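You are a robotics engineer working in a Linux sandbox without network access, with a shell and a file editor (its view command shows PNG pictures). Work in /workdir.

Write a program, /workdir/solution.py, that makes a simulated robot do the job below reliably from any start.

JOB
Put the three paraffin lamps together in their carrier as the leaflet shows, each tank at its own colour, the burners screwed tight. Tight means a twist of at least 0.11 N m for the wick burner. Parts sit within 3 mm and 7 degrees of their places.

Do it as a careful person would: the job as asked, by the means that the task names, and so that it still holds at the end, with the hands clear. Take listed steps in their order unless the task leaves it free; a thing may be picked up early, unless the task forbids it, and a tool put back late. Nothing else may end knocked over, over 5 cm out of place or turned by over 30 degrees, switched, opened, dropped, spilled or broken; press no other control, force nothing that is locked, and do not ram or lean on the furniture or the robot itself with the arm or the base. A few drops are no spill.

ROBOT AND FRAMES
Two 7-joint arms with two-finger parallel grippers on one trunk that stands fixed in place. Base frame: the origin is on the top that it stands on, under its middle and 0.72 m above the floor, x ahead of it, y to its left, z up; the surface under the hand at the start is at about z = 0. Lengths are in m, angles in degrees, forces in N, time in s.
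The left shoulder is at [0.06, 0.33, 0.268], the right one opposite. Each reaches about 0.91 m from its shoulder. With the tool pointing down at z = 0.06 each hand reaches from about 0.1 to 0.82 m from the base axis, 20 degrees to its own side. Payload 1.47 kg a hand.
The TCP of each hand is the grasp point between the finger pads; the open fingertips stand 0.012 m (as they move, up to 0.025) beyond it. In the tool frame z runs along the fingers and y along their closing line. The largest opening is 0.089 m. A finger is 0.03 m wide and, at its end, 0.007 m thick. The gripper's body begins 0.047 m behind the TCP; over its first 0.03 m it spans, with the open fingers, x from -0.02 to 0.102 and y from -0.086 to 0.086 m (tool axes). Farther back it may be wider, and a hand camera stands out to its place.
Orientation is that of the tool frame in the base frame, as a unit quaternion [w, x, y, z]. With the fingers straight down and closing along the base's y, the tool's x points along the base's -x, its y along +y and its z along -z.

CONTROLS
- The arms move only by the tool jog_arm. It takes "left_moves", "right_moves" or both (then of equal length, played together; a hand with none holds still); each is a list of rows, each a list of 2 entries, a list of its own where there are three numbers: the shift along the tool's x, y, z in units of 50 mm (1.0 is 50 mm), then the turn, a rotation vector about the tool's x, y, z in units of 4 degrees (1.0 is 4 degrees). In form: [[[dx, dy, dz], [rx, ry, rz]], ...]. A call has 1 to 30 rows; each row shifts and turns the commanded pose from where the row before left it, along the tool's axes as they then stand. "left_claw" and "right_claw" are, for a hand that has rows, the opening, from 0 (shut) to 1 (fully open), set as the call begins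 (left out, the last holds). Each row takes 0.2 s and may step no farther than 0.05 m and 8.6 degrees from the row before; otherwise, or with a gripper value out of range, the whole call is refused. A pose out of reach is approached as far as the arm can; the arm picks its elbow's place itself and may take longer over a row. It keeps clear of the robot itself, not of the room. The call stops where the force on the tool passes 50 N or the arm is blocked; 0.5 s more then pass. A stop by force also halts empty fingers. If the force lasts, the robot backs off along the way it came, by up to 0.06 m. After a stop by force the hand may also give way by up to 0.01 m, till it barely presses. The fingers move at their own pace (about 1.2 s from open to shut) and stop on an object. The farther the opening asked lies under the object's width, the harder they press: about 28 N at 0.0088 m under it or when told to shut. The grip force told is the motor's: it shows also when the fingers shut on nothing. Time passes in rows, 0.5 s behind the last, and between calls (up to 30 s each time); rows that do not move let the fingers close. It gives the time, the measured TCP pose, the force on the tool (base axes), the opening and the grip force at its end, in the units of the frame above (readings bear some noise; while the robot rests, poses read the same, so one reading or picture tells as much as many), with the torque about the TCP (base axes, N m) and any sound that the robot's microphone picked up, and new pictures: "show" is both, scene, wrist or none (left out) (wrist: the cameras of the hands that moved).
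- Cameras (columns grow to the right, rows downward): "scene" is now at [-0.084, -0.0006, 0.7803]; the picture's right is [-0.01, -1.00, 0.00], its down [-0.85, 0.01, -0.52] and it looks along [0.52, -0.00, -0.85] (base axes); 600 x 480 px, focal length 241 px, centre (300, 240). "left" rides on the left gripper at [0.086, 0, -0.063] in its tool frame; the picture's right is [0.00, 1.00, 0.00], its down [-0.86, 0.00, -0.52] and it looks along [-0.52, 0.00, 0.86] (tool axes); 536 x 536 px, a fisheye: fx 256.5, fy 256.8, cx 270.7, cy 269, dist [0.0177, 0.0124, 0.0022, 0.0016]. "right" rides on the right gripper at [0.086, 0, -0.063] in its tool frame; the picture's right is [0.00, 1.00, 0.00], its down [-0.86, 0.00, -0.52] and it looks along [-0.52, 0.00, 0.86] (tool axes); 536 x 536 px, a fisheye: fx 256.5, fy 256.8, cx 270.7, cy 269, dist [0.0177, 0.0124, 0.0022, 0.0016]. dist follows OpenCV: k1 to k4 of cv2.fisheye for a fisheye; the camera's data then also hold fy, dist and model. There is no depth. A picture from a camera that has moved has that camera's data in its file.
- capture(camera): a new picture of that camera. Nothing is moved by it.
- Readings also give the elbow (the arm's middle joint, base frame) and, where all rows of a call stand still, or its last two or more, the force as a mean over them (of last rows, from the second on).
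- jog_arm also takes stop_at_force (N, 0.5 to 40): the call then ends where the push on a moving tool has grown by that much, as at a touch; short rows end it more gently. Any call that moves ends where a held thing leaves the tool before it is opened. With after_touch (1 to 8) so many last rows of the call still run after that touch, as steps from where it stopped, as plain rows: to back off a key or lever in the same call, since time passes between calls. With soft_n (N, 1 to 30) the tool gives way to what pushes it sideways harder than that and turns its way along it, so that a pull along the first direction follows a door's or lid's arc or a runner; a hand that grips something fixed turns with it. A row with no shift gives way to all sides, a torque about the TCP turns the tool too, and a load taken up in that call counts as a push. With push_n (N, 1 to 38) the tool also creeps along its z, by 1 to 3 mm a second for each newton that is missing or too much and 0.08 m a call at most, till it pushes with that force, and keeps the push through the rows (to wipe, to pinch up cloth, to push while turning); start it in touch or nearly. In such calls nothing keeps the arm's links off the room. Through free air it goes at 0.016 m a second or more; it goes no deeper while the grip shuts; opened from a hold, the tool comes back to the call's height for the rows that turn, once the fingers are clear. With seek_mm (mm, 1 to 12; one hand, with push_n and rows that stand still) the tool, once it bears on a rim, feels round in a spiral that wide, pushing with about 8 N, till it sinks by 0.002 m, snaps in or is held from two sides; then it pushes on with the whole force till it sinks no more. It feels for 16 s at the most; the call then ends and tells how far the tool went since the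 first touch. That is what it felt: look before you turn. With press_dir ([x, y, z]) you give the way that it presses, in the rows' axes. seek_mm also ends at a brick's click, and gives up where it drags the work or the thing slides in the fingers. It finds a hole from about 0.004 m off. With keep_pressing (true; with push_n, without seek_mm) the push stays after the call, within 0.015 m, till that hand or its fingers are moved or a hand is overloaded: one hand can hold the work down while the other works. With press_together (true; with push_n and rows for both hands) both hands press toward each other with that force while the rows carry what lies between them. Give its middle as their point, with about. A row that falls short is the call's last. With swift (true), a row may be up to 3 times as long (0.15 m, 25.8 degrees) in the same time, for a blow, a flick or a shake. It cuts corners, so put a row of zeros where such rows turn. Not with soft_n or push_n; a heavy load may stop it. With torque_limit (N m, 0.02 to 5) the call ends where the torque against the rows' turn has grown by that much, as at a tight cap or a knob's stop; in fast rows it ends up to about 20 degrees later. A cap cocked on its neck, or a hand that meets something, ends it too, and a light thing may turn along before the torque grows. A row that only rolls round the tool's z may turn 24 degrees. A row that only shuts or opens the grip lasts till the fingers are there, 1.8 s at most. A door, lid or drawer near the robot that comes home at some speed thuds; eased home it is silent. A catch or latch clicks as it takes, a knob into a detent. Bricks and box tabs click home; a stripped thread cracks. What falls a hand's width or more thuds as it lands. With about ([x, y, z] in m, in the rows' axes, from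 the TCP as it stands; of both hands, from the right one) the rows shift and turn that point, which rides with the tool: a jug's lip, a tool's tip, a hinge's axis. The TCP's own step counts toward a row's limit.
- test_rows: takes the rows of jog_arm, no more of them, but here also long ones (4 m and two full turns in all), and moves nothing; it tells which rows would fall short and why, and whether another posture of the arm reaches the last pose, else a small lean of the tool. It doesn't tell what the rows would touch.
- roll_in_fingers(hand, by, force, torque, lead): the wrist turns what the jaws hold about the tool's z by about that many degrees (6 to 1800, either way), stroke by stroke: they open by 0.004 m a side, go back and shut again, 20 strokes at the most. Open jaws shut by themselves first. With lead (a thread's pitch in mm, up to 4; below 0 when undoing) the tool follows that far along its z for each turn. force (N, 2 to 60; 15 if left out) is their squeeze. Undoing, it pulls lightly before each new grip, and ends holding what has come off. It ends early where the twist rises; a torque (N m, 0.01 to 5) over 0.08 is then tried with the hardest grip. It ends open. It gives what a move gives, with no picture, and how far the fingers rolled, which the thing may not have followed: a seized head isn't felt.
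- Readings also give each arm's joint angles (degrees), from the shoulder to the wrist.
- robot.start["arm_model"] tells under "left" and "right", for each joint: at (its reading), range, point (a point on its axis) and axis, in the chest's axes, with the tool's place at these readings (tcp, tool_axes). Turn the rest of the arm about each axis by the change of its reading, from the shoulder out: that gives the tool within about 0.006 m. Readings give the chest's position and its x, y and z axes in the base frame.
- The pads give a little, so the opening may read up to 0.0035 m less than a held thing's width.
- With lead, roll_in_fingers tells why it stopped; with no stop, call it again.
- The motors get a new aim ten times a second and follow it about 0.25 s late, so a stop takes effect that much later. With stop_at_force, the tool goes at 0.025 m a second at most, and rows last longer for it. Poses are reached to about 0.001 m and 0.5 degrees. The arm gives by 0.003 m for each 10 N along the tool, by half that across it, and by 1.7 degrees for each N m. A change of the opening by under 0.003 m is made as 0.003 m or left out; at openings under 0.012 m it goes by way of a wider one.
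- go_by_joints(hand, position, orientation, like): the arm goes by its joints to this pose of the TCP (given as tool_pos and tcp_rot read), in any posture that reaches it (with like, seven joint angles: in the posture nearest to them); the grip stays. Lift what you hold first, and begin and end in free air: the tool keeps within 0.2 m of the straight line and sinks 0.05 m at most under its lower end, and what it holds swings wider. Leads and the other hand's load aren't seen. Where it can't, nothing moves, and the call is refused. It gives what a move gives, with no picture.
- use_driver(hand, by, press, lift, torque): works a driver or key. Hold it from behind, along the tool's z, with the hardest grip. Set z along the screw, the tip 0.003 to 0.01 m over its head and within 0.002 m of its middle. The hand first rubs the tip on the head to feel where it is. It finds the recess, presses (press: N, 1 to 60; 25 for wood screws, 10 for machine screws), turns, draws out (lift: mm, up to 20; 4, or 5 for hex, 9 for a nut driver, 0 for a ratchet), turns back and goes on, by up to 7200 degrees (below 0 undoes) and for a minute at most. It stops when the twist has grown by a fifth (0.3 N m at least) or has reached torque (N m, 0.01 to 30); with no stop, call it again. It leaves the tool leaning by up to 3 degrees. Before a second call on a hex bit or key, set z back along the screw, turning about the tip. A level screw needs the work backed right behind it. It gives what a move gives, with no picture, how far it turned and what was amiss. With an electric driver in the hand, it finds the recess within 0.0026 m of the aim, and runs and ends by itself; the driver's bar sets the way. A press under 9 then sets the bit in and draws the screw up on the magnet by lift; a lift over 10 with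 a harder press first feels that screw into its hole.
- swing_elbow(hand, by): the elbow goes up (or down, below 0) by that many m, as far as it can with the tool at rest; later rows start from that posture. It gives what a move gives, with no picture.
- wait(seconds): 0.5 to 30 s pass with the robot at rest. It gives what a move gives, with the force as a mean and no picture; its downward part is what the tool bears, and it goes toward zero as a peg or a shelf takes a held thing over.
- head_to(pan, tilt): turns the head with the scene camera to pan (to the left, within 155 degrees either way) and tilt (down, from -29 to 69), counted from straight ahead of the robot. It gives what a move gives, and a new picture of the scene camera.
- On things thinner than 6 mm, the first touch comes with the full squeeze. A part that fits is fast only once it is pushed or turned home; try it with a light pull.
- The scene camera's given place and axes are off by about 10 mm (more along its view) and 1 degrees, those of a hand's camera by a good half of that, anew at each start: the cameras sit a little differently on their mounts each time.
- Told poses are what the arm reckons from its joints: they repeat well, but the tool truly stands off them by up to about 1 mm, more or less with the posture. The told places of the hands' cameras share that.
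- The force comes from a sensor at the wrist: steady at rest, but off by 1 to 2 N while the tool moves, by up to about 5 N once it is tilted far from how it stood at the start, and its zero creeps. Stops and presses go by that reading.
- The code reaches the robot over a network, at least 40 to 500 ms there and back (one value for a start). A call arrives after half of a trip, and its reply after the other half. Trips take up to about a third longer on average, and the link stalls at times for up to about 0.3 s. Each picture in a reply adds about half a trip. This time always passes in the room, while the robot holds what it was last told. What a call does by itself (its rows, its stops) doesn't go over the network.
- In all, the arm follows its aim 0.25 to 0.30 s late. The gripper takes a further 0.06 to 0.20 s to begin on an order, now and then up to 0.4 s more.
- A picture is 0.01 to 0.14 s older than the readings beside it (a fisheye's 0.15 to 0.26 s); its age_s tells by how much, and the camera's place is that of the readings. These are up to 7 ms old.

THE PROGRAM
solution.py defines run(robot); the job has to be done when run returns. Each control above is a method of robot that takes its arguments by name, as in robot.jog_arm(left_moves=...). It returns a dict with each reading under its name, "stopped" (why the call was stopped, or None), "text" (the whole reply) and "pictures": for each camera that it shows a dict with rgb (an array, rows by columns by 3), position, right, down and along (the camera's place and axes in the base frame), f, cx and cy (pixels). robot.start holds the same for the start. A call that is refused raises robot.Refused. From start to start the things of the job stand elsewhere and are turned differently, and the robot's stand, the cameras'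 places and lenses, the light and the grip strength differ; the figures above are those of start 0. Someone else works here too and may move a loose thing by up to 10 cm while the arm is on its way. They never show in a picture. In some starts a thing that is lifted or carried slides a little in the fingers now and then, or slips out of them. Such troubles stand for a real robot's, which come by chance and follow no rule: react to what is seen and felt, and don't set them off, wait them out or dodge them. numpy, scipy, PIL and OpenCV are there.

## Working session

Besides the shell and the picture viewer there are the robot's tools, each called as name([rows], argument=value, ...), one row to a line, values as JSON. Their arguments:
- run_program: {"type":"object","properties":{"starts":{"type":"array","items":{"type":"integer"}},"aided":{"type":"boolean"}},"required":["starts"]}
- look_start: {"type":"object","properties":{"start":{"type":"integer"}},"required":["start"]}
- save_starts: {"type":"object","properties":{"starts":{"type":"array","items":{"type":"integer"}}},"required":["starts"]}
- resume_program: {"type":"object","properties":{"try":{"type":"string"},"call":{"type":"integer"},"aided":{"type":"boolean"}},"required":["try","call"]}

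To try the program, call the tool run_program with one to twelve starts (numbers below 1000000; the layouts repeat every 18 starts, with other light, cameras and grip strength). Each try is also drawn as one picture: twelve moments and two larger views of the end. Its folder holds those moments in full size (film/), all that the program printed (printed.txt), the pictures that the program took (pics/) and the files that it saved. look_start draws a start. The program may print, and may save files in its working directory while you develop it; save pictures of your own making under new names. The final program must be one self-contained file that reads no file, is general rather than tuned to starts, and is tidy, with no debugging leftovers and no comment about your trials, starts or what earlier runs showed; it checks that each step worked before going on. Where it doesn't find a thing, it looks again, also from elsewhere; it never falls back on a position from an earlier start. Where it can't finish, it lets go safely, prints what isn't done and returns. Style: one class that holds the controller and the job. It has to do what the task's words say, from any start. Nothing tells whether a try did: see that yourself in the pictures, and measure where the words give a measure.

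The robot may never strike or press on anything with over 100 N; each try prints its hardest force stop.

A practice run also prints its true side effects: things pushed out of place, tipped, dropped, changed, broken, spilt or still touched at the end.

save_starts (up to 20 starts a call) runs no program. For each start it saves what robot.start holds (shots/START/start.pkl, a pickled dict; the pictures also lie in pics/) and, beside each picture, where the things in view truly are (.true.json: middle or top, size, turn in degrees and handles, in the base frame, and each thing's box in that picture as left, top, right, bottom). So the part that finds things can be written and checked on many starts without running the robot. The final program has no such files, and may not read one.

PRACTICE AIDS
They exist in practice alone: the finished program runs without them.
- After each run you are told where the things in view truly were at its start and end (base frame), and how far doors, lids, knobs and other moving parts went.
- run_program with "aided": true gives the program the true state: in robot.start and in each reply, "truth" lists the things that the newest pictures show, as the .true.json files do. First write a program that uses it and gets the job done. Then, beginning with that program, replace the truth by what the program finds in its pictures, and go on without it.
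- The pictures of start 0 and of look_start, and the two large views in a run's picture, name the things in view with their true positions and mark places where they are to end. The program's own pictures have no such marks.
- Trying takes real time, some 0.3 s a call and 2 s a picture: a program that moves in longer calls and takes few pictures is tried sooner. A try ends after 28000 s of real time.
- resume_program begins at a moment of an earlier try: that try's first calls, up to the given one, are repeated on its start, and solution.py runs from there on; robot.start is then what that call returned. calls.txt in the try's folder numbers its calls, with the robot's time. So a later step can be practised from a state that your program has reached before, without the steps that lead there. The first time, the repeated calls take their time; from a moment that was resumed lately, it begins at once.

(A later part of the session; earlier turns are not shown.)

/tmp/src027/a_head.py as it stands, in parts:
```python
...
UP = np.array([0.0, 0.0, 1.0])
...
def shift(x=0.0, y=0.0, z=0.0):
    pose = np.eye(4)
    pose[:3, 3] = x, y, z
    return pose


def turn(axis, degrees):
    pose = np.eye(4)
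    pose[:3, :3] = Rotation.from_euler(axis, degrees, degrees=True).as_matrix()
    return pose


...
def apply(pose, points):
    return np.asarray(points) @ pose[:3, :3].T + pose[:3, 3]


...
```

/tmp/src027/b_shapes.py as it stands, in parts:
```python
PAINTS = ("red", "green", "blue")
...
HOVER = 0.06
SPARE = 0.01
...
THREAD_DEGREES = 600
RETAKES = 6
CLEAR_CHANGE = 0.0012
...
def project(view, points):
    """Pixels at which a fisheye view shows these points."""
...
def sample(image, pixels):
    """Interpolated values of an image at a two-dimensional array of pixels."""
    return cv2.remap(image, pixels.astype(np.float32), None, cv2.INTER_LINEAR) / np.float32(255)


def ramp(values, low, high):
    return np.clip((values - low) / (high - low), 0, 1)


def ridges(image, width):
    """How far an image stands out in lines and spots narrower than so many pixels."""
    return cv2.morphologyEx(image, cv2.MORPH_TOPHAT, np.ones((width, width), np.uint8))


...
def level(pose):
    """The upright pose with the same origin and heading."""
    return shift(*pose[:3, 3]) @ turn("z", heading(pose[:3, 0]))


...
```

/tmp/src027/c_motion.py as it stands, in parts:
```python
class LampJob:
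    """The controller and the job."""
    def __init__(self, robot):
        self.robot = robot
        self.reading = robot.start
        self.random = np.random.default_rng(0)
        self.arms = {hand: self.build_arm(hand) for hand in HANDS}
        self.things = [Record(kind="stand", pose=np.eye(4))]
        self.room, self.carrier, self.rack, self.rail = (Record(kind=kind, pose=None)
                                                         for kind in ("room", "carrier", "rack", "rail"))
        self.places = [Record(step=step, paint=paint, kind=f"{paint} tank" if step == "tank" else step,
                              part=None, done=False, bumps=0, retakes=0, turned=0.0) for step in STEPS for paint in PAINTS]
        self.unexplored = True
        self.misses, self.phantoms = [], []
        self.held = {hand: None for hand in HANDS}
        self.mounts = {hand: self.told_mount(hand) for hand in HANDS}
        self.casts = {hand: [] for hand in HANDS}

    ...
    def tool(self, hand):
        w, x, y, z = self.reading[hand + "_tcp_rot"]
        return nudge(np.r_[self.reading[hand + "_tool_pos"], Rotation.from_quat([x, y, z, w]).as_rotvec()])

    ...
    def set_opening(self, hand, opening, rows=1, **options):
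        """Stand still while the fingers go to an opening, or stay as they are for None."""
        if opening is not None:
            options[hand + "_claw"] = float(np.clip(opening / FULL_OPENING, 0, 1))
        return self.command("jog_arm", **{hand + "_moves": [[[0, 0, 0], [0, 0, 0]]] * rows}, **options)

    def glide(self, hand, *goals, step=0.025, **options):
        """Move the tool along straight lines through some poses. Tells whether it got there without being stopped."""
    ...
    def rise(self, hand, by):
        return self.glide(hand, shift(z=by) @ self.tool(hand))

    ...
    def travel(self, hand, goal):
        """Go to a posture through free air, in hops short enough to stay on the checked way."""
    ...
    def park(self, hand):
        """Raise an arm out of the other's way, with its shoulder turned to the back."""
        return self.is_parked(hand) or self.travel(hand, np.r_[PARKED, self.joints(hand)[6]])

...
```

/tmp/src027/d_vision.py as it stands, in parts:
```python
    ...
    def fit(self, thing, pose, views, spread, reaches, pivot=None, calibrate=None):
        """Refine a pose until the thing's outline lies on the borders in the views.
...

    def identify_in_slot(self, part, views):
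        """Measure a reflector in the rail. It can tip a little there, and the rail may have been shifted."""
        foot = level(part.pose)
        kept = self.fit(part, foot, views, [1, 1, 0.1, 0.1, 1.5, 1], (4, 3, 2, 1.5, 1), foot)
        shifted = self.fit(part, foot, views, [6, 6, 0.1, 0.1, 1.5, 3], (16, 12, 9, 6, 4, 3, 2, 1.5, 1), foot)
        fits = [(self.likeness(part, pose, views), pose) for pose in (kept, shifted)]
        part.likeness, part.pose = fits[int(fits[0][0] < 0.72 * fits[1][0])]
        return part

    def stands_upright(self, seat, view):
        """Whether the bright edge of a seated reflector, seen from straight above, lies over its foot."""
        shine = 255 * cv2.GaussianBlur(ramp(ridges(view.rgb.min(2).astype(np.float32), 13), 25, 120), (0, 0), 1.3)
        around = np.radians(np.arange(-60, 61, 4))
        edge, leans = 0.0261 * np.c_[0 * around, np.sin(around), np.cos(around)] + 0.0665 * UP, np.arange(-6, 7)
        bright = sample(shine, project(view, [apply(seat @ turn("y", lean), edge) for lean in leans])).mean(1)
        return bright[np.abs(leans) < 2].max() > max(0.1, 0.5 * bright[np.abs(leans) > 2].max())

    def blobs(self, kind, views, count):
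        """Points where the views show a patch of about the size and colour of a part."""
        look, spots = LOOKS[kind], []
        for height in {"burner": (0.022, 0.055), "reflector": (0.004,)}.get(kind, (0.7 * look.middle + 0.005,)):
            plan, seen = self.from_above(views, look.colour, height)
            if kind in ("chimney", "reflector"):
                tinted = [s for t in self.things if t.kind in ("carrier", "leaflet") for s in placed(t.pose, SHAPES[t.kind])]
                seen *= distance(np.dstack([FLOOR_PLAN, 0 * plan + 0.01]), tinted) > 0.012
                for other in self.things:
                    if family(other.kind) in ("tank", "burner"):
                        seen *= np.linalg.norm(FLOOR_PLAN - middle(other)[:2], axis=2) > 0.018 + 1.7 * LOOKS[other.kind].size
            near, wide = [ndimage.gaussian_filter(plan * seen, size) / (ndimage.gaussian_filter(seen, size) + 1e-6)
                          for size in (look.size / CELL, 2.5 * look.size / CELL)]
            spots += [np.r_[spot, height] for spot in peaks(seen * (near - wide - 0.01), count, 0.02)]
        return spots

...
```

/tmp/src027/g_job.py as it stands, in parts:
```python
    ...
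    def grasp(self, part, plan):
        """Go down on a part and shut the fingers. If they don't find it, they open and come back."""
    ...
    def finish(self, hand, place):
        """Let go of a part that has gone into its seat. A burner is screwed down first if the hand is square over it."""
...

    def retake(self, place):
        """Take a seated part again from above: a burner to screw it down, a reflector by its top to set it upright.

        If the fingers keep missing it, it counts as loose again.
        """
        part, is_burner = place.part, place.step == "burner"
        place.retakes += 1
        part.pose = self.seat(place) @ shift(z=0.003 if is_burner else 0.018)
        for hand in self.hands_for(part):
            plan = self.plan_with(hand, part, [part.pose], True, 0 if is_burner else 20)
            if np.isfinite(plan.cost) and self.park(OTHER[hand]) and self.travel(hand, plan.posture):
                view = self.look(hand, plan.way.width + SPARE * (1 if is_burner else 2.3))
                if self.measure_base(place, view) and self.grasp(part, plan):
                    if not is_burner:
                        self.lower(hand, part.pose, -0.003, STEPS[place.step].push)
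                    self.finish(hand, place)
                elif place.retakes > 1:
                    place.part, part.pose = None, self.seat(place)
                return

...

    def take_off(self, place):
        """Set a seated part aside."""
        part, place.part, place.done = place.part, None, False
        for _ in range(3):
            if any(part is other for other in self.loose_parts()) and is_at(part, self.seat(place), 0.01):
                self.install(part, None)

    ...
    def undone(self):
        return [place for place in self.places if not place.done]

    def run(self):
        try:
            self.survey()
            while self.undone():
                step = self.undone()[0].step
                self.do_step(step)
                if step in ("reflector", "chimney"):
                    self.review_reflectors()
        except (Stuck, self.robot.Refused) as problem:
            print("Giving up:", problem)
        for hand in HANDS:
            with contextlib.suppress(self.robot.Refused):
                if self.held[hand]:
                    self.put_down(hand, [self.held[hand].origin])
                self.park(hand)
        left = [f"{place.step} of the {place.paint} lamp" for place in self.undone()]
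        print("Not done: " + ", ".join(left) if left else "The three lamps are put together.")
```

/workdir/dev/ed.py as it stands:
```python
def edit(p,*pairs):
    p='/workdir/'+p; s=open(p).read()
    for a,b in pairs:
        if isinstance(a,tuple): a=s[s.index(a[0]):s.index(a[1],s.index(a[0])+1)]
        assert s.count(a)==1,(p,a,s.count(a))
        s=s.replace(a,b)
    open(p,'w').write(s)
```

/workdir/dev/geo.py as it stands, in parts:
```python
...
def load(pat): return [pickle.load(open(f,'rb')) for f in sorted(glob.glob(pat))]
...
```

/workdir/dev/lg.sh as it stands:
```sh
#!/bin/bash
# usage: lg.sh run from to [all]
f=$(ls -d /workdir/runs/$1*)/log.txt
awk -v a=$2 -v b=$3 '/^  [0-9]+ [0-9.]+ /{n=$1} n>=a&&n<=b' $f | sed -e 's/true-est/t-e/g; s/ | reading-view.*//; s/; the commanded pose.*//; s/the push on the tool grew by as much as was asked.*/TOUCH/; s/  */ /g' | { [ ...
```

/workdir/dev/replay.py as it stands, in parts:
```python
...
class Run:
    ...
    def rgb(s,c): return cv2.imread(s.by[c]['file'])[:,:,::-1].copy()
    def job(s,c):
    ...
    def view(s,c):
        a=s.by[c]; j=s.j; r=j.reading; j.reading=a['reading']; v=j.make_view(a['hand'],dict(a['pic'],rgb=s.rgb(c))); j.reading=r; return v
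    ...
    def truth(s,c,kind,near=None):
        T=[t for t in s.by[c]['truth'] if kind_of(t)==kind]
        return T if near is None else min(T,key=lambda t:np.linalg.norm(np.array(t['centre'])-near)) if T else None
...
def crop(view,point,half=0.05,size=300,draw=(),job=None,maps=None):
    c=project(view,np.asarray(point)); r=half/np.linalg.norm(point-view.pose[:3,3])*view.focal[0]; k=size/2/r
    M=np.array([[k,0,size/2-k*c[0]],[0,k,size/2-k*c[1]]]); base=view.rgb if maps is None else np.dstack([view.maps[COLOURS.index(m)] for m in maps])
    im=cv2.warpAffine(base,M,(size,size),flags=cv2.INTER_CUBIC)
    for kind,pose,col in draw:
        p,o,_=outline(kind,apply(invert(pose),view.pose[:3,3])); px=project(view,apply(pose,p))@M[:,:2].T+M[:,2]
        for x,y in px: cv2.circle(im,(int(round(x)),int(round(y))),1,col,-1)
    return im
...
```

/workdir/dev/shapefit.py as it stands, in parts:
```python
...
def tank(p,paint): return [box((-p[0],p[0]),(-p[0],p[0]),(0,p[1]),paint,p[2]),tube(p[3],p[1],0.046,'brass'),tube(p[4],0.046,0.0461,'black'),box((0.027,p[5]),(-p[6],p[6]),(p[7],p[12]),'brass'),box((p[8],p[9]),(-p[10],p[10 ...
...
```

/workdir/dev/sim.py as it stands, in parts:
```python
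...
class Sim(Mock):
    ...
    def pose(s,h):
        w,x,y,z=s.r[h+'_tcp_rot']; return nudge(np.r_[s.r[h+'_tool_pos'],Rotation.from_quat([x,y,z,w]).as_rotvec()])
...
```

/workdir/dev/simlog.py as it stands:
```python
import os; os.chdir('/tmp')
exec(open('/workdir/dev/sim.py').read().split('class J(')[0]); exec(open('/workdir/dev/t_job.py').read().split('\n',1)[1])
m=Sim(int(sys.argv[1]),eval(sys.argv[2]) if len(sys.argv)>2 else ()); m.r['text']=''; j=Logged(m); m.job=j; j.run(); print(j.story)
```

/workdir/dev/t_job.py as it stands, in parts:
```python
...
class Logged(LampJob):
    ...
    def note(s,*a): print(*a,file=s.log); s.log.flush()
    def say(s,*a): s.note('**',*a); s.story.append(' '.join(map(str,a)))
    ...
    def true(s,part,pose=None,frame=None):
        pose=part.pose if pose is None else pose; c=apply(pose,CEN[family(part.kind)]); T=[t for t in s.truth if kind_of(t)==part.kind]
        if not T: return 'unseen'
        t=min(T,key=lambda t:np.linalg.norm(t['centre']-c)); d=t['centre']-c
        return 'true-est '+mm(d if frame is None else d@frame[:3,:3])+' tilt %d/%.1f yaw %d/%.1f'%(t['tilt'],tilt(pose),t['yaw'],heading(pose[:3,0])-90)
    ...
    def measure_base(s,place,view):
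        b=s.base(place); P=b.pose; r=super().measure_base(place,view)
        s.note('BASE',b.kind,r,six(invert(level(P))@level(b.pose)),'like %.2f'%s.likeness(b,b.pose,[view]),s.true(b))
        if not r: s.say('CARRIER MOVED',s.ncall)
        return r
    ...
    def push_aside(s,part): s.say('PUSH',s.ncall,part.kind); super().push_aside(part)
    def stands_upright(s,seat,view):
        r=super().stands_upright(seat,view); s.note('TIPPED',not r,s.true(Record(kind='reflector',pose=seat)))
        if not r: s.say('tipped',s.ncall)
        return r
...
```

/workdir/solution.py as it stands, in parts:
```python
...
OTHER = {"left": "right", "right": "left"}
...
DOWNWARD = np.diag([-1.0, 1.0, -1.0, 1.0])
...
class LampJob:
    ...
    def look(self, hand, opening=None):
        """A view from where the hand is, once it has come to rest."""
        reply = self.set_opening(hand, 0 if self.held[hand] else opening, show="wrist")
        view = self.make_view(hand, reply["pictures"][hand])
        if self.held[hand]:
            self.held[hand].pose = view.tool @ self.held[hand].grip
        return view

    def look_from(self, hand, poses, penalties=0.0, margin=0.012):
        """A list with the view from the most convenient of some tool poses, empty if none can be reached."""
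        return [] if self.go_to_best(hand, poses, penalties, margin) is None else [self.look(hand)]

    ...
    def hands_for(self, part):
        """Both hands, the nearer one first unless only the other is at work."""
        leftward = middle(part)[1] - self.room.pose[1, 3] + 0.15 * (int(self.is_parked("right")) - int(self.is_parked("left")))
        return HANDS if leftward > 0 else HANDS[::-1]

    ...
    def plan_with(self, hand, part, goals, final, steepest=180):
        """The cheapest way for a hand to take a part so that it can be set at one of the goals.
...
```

```bash
cd /workdir; cat > /tmp/e1.py <<'E'
exec(open('dev/ed.py').read())
edit('src/d_vision.py',
(('    def stands_upright(self, seat, view):','    def blobs('),
'''    def lean(self, seat, view):
        """Which way a seated reflector leans along its seat's x, by its bright edge as seen from straight above.

        Gives 1 or -1, 0 if it stands upright, and None if its edge doesn't show.
        """
        shine = 255 * cv2.GaussianBlur(ramp(ridges(view.rgb.min(2).astype(np.float32), 13), 25, 120), (0, 0), 1.3)
        around = np.radians(np.arange(-60, 61, 4))
        edge, leans = 0.0261 * np.c_[0 * around, np.sin(around), np.cos(around)] + 0.0665 * UP, np.arange(-6, 7)
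        bright = sample(shine, project(view, [apply(seat @ turn("y", lean), edge) for lean in leans])).mean(1)
        scores = {0: bright[np.abs(leans) < 2].max(), 1: 0.5 * bright[leans > 2].max(), -1: 0.5 * bright[leans < -2].max()}
        return max(scores, key=scores.get) if max(scores.values()) > 0.08 else None

'''))
E
python3 /tmp/e1.py; cat > dev/leans.py <<'E'
exec(open('/workdir/dev/replay.py').read())
import re
out=[]
for d in sorted(glob.glob('/workdir/runs/02[0167]*')):
    L=open(d+'/log.txt').read().split('\n'); calls=[]; n=0
    for l in L:
        m=re.match(r'  (\d+) [\d.]+ ',l)
        if m: n=int(m[1])
        if l.startswith('BASE'): base=l.split()[1]
        if l.startswith('TIPPED'): calls.append((n,base,l))
    if not calls: continue
    R=Run(os.path.basename(d))
    for n,base,l in calls:
        j=R.job(n); v=R.view(n); tank=next(t for t in j.things if t.kind==base+' tank')
        seat=level(j.fit(tank,tank.pose,[v],[2,2,.05,.01,.01,1],(5,3,2,1.5,1,1)))@shift(.032,0,.022)
        t=R.truth(n,'reflector',seat[:3,3]+0.046*UP)
        if t is None: continue
        dx=(np.array(t['centre'])-seat[:3,3])@seat[:3,0]
        shine = 255 * cv2.GaussianBlur(ramp(ridges(v.rgb.min(2).astype(np.float32), 13), 25, 120), (0, 0), 1.3)
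        around = np.radians(np.arange(-60, 61, 4))
        edge, leans = 0.0261 * np.c_[0 * around, np.sin(around), np.cos(around)] + 0.0665 * UP, np.arange(-6, 7)
        b = sample(shine, project(v, [apply(seat @ turn("y", lean), edge) for lean in leans])).mean(1)
        out.append((os.path.basename(d),n,t['tilt'],round(dx*1e3,1),j.lean(seat,v),b.round(2)))
pickle.dump(out,open('/tmp/leans.pkl','wb'))
for o in out:
    want=0 if o[2]<3 else int(np.sign(o[3]))
    if o[4]!=want or o[5].max()<0.25 or 2<=o[2]<=3: print('BAD' if o[4]!=want else '   ',*o[:5],o[5].tolist())
print(len(out),sum(o[2]>2 for o in out))
E
export OMP_NUM_THREADS=1 OPENBLAS_NUM_THREADS=1; time python3 dev/leans.py 2>&1 | sed 's/\(\.[0-9][0-9]\)[0-9]*/\1/g' | tail -50
```

```text
BAD 020_start112 289 5 -1.0 0 [0.00, 0.00, 0.02, 0.30, 0.56, 0.34, 0.03, 0.0, 0.0, 0.0, 0.0, 0.0, 0.0]
    021_start127 344 3 1.8 1 [0.05, 0.03, 0.01, 0.01, 0.02, 0.00, 0.00, 0.02, 0.30, 0.43, 0.11, 0.0, 0.0]
    021_start127 360 2 1.5 0 [0.03, 0.03, 0.02, 0.03, 0.03, 0.01, 0.02, 0.28, 0.46, 0.12, 0.0, 0.0, 0.0]
    021_start127 419 2 1.3 0 [0.05, 0.03, 0.05, 0.03, 0.05, 0.03, 0.03, 0.21, 0.5, 0.23, 0.00, 0.0, 0.0]
    021_start130 337 3 1.8 1 [0.03, 0.03, 0.03, 0.05, 0.07, 0.05, 0.05, 0.03, 0.28, 0.44, 0.11, 0.0, 0.0]
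    021_start130 476 3 1.6 1 [0.03, 0.02, 0.01, 0.03, 0.05, 0.02, 0.01, 0.07, 0.43, 0.43, 0.07, 0.0, 0.0]
    021_start140 342 2 -0.9 0 [0.01, 0.01, 0.01, 0.10, 0.44, 0.46, 0.10, 0.00, 0.0, 0.0, 0.0, 0.0, 0.0]
BAD 021_start140 579 5 3.1 0 [0.02, 0.03, 0.03, 0.02, 0.02, 0.20, 0.50, 0.40, 0.10, 0.00, 0.0, 0.0, 0.0]
BAD 021_start140 608 5 0.4 0 [0.03, 0.02, 0.01, 0.17, 0.49, 0.40, 0.10, 0.00, 0.0, 0.0, 0.0, 0.0, 0.0]
    021_start140 610 2 0.7 0 [0.03, 0.02, 0.02, 0.03, 0.03, 0.01, 0.05, 0.37, 0.47, 0.10, 0.0, 0.0, 0.0]
BAD 021_start142 307 3 -1.8 0 [0.05, 0.05, 0.05, 0.34, 0.49, 0.18, 0.01, 0.00, 0.00, 0.0, 0.0, 0.0, 0.0]
BAD 021_start143 304 3 -0.9 0 [0.02, 0.02, 0.10, 0.49, 0.62, 0.28, 0.02, 0.0, 0.00, 0.0, 0.0, 0.0, 0.0]
    027_start148 376 2 2.0 0 [0.02, 0.02, 0.03, 0.03, 0.05, 0.00, 0.05, 0.34, 0.43, 0.10, 0.0, 0.0, 0.0]
    027_start151 287 3 1.5 1 [0.03, 0.03, 0.02, 0.02, 0.03, 0.02, 0.01, 0.07, 0.38, 0.38, 0.05, 0.0, 0.0]
    027_start152 448 2 -2.1 0 [0.01, 0.01, 0.01, 0.15, 0.51, 0.5, 0.11, 0.0, 0.0, 0.0, 0.0, 0.0, 0.0]
    027_start152 472 2 -1.8 0 [0.00, 0.00, 0.00, 0.10, 0.47, 0.55, 0.18, 0.00, 0.0, 0.0, 0.0, 0.0, 0.0]
    027_start154 332 2 0.8 0 [0.01, 0.01, 0.00, 0.0, 0.0, 0.0, 0.02, 0.31, 0.51, 0.20, 0.00, 0.0, 0.0]
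    027_start155 298 2 1.4 0 [0.07, 0.05, 0.05, 0.07, 0.10, 0.05, 0.05, 0.25, 0.54, 0.21, 0.00, 0.0, 0.0]
    027_start155 359 2 1.5 0 [0.05, 0.03, 0.03, 0.02, 0.05, 0.07, 0.05, 0.18, 0.52, 0.31, 0.01, 0.0, 0.0]
    027_start158 371 3 0.8 1 [0.03, 0.03, 0.02, 0.02, 0.05, 0.02, 0.01, 0.10, 0.43, 0.37, 0.05, 0.0, 0.0]
    027_start158 385 3 -2.7 -1 [0.02, 0.03, 0.31, 0.60, 0.38, 0.07, 0.00, 0.0, 0.0, 0.0, 0.0, 0.0, 0.0]
    027_start160 346 3 1.4 1 [0.05, 0.02, 0.01, 0.05, 0.02, 0.00, 0.0, 0.09, 0.40, 0.30, 0.02, 0.0, 0.0]
362 56
real	1m3.403s
user	1m0.516s
sys	0m1.810s
```

```bash
cd /workdir; cat > /tmp/l2.py <<'E'
exec(open('/workdir/dev/replay.py').read())
ims=[]
for name,n in(('020_start112',289),('021_start140',579),('021_start140',608)):
    R=Run(name); j=R.job(n); v=R.view(n)
    eye=v.pose[:3,3]; t=R.truth(n,'reflector',eye*[1,1,0]); print(name,n,t,[ (u['name'],u['centre'],u['tilt'],u['yaw']) for u in R.by[n]['truth'] if 'tank' in u['name'] and np.linalg.norm(np.array(u['centre'])-t['centre'])<.07])
    ims.append(crop(v,np.array(t['centre']),0.07,400))
    os.system(f'dev/lg.sh {name} {n} {n}')
cv2.imwrite('view/l2.png',np.hstack(ims)[:,:,::-1])
E
python3 /tmp/l2.py
```

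```text
BASE green tank True [-0.5 -0.2 0.0]<0.0 0.0 0.0> like 0.42 t-e [1.1 1.0 -0.0] tilt 0/0.0 yaw -90/-90.2
TIPPED True t-e [-1.6 1.1 -0.5] tilt 5/0.0 yaw -90/-90.2
** tipped 289
TAKEOFF green False
BASE blue tank True [0.5 -0.1 -0.0]<0.0 0.0 -0.0> like 0.08 t-e [5.6 -3.7 -0.0] tilt 0/0.0 yaw -90/-90.2
TIPPED False t-e [2.9 -3.6 -0.5] tilt 5/0.0 yaw -90/-90.2
BASE blue tank True [2.5 -0.7 -0.0]<0.0 0.0 -0.1> like 0.27 t-e [3.1 -2.9 -0.0] tilt 0/0.0 yaw -90/-90.2
TIPPED False t-e [0.4 -2.8 -0.5] tilt 5/0.0 yaw -90/-90.2
020_start112 289 {'name': 'reflector', 'centre': [0.284, 0.015, 0.082], 'size': [0.054, 0.003, 0.093], 'yaw': -90.0, 'tilt': 5, 'foot_top_z': [0.036, 0.129]} [('green lamp tank', [0.26, 0.015, 0.037], 0, -90.0)]
021_start140 579 {'name': 'reflector', 'centre': [0.334, -0.132, 0.082], 'size': [0.054, 0.003, 0.093], 'yaw': -90.0, 'tilt': 5, 'foot_top_z': [0.036, 0.129]} [('blue lamp tank', [0.31, -0.132, 0.037], 0, -90.0)]
021_start140 608 {'name': 'reflector', 'centre': [0.334, -0.132, 0.082], 'size': [0.054, 0.003, 0.093], 'yaw': -90.0, 'tilt': 5, 'foot_top_z': [0.036, 0.129]} [('blue lamp tank', [0.31, -0.132, 0.037], 0, -90.0)]
```

View /workdir/view/l2.png

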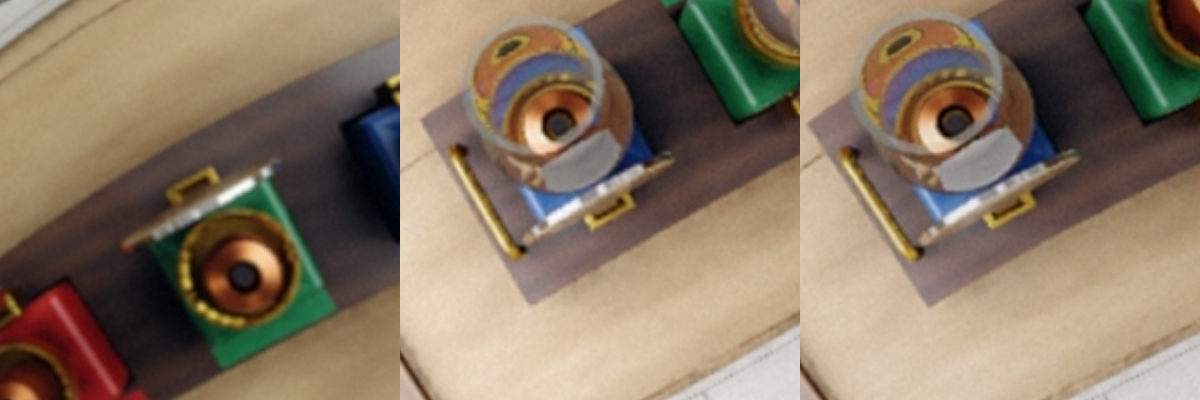

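```bash
cd /workdir; python3 - <<'E'
import pickle,numpy as np
O=pickle.load(open('/tmp/leans.pkl','rb')); L=np.arange(-6,7)
def pk(b):
    w=np.maximum(b-0.5*b.max(),0); return (w@L)/w.sum()
for t in range(6):
    P=np.array([pk(o[5]) for o in O if o[2]==t])
    print(t,len(P),np.sort(np.abs(P)).round(1)[[0,1,2,len(P)//2,-3,-2,-1]] if len(P)>3 else P, 'min peak %.2f'%min(o[5].max() for o in O if o[2]==t))
E
```

```text
0 252 [0.  0.  0.  0.2 1.4 1.4 2.3] min peak 0.38
1 44 [0.1 0.1 0.3 1.2 1.5 1.5 1.5] min peak 0.40
2 10 [1.4 1.5 1.5 1.8 2.  2.  2.1] min peak 0.43
3 9 [2.3 2.3 2.4 2.5 2.7 2.8 2.8] min peak 0.39
4 5 [2.7 2.8 3.2 3.2 3.2 3.4 3.5] min peak 0.48
5 42 [0.4 1.6 1.9 3.7 4.3 4.3 4.4] min peak 0.36
```

```bash
cd /workdir; cat > /tmp/e2.py <<'E'
exec(open('dev/ed.py').read())
edit('src/d_vision.py',('max(scores.values()) > 0.08','max(scores.values()) > 0.12'))
edit('src/b_shapes.py',('RETAKES = 6','RETAKES = 8'))
edit('src/c_motion.py',('''                              part=None, done=False, bumps=0, retakes=0, turned=0.0) for step in STEPS for paint in PAINTS]''',
'''                              part=None, done=False, bumps=0, retakes=0, turned=0.0, lean=0)
                       for step in STEPS for paint in PAINTS]'''))
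edit('src/g_job.py',
(('    def retake(self, place):','    def take_off('),
'''    def set_upright(self, place, plan):
        """Close the fingers loosely round the top of a leaning reflector, a little past its middle, and draw them off.

        That stands it against the far wall of its socket without the jolt that comes when a grip opens.
        """
        hand, seat = plan.hand, self.seat(place)
        past = shift(*-0.002 * place.lean * seat[:3, 0]) @ place.part.pose @ plan.grip
        if self.glide(hand, past @ shift(z=0.01 - HOVER), past, stop_at_force=8):
            self.set_opening(hand, 0.0055)
        self.glide(hand, shift(z=0.02) @ self.tool(hand), step=0.004)
        self.rise(hand, HOVER - 0.02)
        place.part.pose, place.done = seat, True

    def retake(self, place):
        """Go back to a seated part: to screw a burner down, to set a reflector upright or to feel whether it is there.

        If the fingers keep missing it, it counts as loose again.
        """
        part, is_burner = place.part, place.step == "burner"
        place.retakes += 1
        part.pose = self.seat(place) @ shift(z=0.003 if is_burner else 0.018)
        for hand in self.hands_for(part):
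            plan = self.plan_with(hand, part, [part.pose], True, 0 if is_burner else 20)
            if np.isfinite(plan.cost) and self.park(OTHER[hand]) and self.travel(hand, plan.posture):
                in_place = self.measure_base(place, self.look(hand, plan.way.width + SPARE * (1 if is_burner else 2.5)))
                if in_place and place.lean:
                    self.set_upright(place, plan)
                elif in_place and self.grasp(part, plan):
                    self.finish(hand, place)
                elif place.retakes > 1:
                    place.part, part.pose = None, self.seat(place)
                return

    def review_reflectors(self):
        """Look down on each reflector. One that has tipped is to be set upright, for which its chimney has to come off."""
        for place in sorted(self.places, key=lambda place: place.retakes):
            if place.step == "reflector":
                eye, hand = self.seat(place) @ shift(z=0.25), self.hands_for(place.part)[0]
                poses = [eye @ turn("z", yaw) @ DOWNWARD @ turn("y", pitch) @ shift(*-self.mounts[hand][:3, 3])
                         for yaw in range(0, 360, 30) for pitch in (0, 20)]
                for view in self.look_from(hand, poses):
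                    if self.measure_base(place, view):
                        place.lean = self.lean(self.seat(place), view)
                    if place.lean != 0 and place.retakes < RETAKES:
                        place.done = False
                        self.take_off(self.place("chimney", place.paint))

'''),
('''for place in self.undone()]
        print(''','''for place in self.places if not place.done or place.lean != 0]
        print('''))
edit('dev/t_job.py',
(('    def stands_upright(s,seat,view):','    def identify_in_slot'),
'''    def lean(s,seat,view):
        r=super().lean(seat,view); s.note('TIPPED',r,s.true(Record(kind='reflector',pose=seat)))
        if r!=0: s.say('tipped',s.ncall,r)
        return r
'''))
E
python3 /tmp/e2.py; cat > dev/final.sh <<'E'
#!/bin/bash
cd /workdir; { cat src/[a-z]_*.py; printf '\n\ndef run(robot):\n    LampJob(robot).run()\n'; } > solution.py
E
chmod +x dev/final.sh; dev/final.sh; awk 'length>132' solution.py; python3 -m pyflakes solution.py; python3 -m pycodestyle --max-line-length=132 solution.py | head; grep -n -B3 -A3 '^class LampJob' solution.py; tail -32 solution.py; sed -n 70,140p dev/sim.py
```

```text
416-class Stuck(Exception):
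417-    """The job can't go on."""
418-
419:class LampJob:
420-    """The controller and the job."""
421-
422-    def __init__(self, robot):

    def urgency(self, part, place):
        """A rank for taking this part to this place next, the lowest first: tall parts, and places far from the parts."""
        if is_at(part, self.seat(place), 0.01, 20):
            return part.tries - 3
        leftward = middle(part)[1] - self.room.pose[1, 3]
        return part.tries + np.sign(leftward) * POCKETS[place.paint] - corners(part)[:, 2].max() + 0.1 * abs(leftward)

    def undone(self):
        return [place for place in self.places if not place.done]

    def run(self):
        try:
            self.survey()
            while self.undone():
                step = self.undone()[0].step
                self.do_step(step)
                if step in ("reflector", "chimney"):
                    self.review_reflectors()
        except (Stuck, self.robot.Refused) as problem:
            print("Giving up:", problem)
        for hand in HANDS:
            with contextlib.suppress(self.robot.Refused):
                if self.held[hand]:
                    self.put_down(hand, [self.held[hand].origin])
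                self.park(hand)
        left = [f"{place.step} of the {place.paint} lamp" for place in self.places if not place.done or place.lean != 0]
        print("Not done: " + ", ".join(left) if left else "The three lamps are put together.")


def run(robot):
    LampJob(robot).run()
        for i in range(300):
            a=s.rng.uniform(0,7); p=xy+s.rng.uniform(0.04,0.1+i/2000)*np.array([np.cos(a),np.sin(a)])
            if distance(np.r_[p,0][None],so)[0]>0.045 and abs(p[1]-s.car.pose[1,3])<0.55: break
        P=[q for q in resting_poses(t.kind,p,0) if (tilt(q)>5)==(lie or t.kind in('burner','reflector'))]; t.pose=P[s.rng.integers(len(P))]; print('     now at',t.pose[:3,3],round(tilt(t.pose)))
    def jog_arm(s,show=None,stop_at_force=None,**k):
        h='left' if 'left_moves' in k else 'right'; w0=s.r[h+'_gripper_width']; super().jog_arm(**k); s.sync(); t=s.hold[h]
        if h+'_claw' in k and k[h+'_claw']==0 and not t:
            for u in s.world:
                if u.kind in LOOKS:
                    g=invert(s.pose(h))@u.pose; ways=HOLDS[family(u.kind)]
                    f=family(u.kind); way=ways[{'tank':int(abs(g[1,0])>0.7),'burner':int(abs(g[1,2])>0.7),'reflector':int(abs(g[1,0])<0.7)}.get(f,0)]
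                    q=apply(g,np.array(way.middle,float)); big=0.022*(f=='reflector' or way.width==0.0114)
                    if abs(q[0])<0.014+big*0.3 and abs(q[1])<0.012 and -0.01<q[2]<0.027+big and w0>way.width and not s.hold[h]:
                        u.grip=shift(y=-q[1])@g; s.hold[h]=u; s.r[h+'_gripper_width']=way.width; s.grasps+=1; s.sync()
        elif h+'_claw' in k and t and k[h+'_claw']==0: s.r[h+'_gripper_width']=w0
        elif h+'_claw' in k and t and k[h+'_claw']*.089>w0:
            s.hold[h]=None; t.seated=0
            for S in s.seats(t.kind):
                if np.linalg.norm((S-t.pose)[:3,3])<0.0025: t.seated=1
        elif stop_at_force and t:
            st=STEPS[family(t.kind)]; lift=-apply(t.pose,mesh(t.kind).corners)[:,2].min()
            for S in s.seats(t.kind):
                d=np.linalg.norm((S-t.pose)[:2,3])
                if d<0.02: lift=S[2,3]-t.pose[2,3]+(0.005*(t.kind=='burner') if d<(0.0015 if t.kind in('chimney','reflector') else 0.003) else st.entry)
            if lift>0: s.r[h+'_tool_pos']=(np.array(s.r[h+'_tool_pos'])+lift*UP).tolist(); s.sync(); s.r['stopped']='the force changed by as much as was asked'
        if show: s.r['pictures']={h:s.picture(h)}
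        return s.r
    def roll_in_fingers(s,hand,**k):
        s.r=dict(s.r); s.r[hand+'_tool_pos']=(np.array(s.r[hand+'_tool_pos'])-0.005*UP).tolist(); s.sync(); s.hold[hand].seated=1; s.hold[hand]=None; s.r[hand+'_gripper_width']+=0.008
        s.r['text']='the twist rose to the torque asked for'; s.r['fingers rolled']=1080; return s.r
class J(LampJob):
    def install(s,part,place):
        t=time.time(); n=s.robot.pics; super().install(part,place); print(' ',place and place.paint,part.kind,'OK' if place and place.part else '--',s.robot.pics-n,end=';',flush=True)
    def plan(s,part,place,hands):
        r=super().plan(part,place,hands)
        if r is None:
            print(' NOPLAN',part.kind,middle(part).round(3),round(tilt(part.pose)),round(heading(part.pose[:3,2])),hands,end='')
            pickle.dump(([vars(t) for t in s.things],s.reading,[i for i,t in enumerate(s.things) if t is part][0],s.seat(place)),open(f'/tmp/noplan{sys.argv[1]}.pkl','wb'))
        return r
    def travel(s,h,g):
        r=super().travel(h,g)
        if not r: print(' NOROUTE',h,np.degrees(s.joints(h)).round(),np.degrees(g).round(),end='')
        return r
    def search(s,*a): print(' SEARCH',s.missing(),end=''); super().search(*a); print(' ->',s.missing())
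    def survey(s):
        super().survey(); print(' survey',s.missing(),[round(np.abs(invert(CAMERA_MOUNT)@s.mounts[h]-s.robot.err[h]).max()*1e3,1) for h in HANDS])
if __name__=='__main__':
    m=Sim(int(sys.argv[1]),eval(sys.argv[2]) if len(sys.argv)>2 else ()); save('a.png',m.last); j=J(m); m.job=j; t0=time.time(); j.run()
    print('seated',sum(getattr(t,'seated',0) for t in m.world),'calls',m.n,'pics',m.pics,'cpu',round(time.time()-t0))
python3.13: No module named pyflakes
python3.13: No module named pycodestyle
```

```bash
cd /workdir; printf '\n' >> src/b_shapes.py; tail -c 80 src/b_shapes.py | cat -A | tail -5; dev/final.sh; grep -n -B4 -A1 '^class LampJob' solution.py; python3 - <<'E'
import ast,builtins,re
s=open('/workdir/solution.py').read(); t=ast.parse(s)
names={n.id for n in ast.walk(t) if isinstance(n,ast.Name)}|{n.attr for n in ast.walk(t) if isinstance(n,ast.Attribute)}
for n in ast.walk(t):
    if isinstance(n,ast.FunctionDef) and n.name not in names and n.name!='__init__': print('unused',n.name)
for n in t.body:
    if isinstance(n,ast.Assign):
        for x in n.targets:
            if len(re.findall(r'\b'+x.id+r'\b',s))<2: print('unused const',x.id)
methods={n.name for c in t.body if isinstance(c,ast.ClassDef) for n in c.body if isinstance(n,ast.FunctionDef)}
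stored={n.attr for n in ast.walk(t) if isinstance(n,ast.Attribute) and isinstance(n.ctx,ast.Store)}
print('undefined self attrs',{n.attr for n in ast.walk(t) if isinstance(n,ast.Attribute) and isinstance(n.value,ast.Name) and n.value.id=='self'}-methods-stored)
print(len(s.split('\n')),'lines',len(s),'bytes')
E
rm -rf /tmp/src029; cp -r src /tmp/src029
```

```text
$
$
class Stuck(Exception):$
    """The job can't go on."""$
$
416-class Stuck(Exception):
417-    """The job can't go on."""
418-
419-
420:class LampJob:
421-    """The controller and the job."""
undefined self attrs set()
1628 lines 93639 bytes
```

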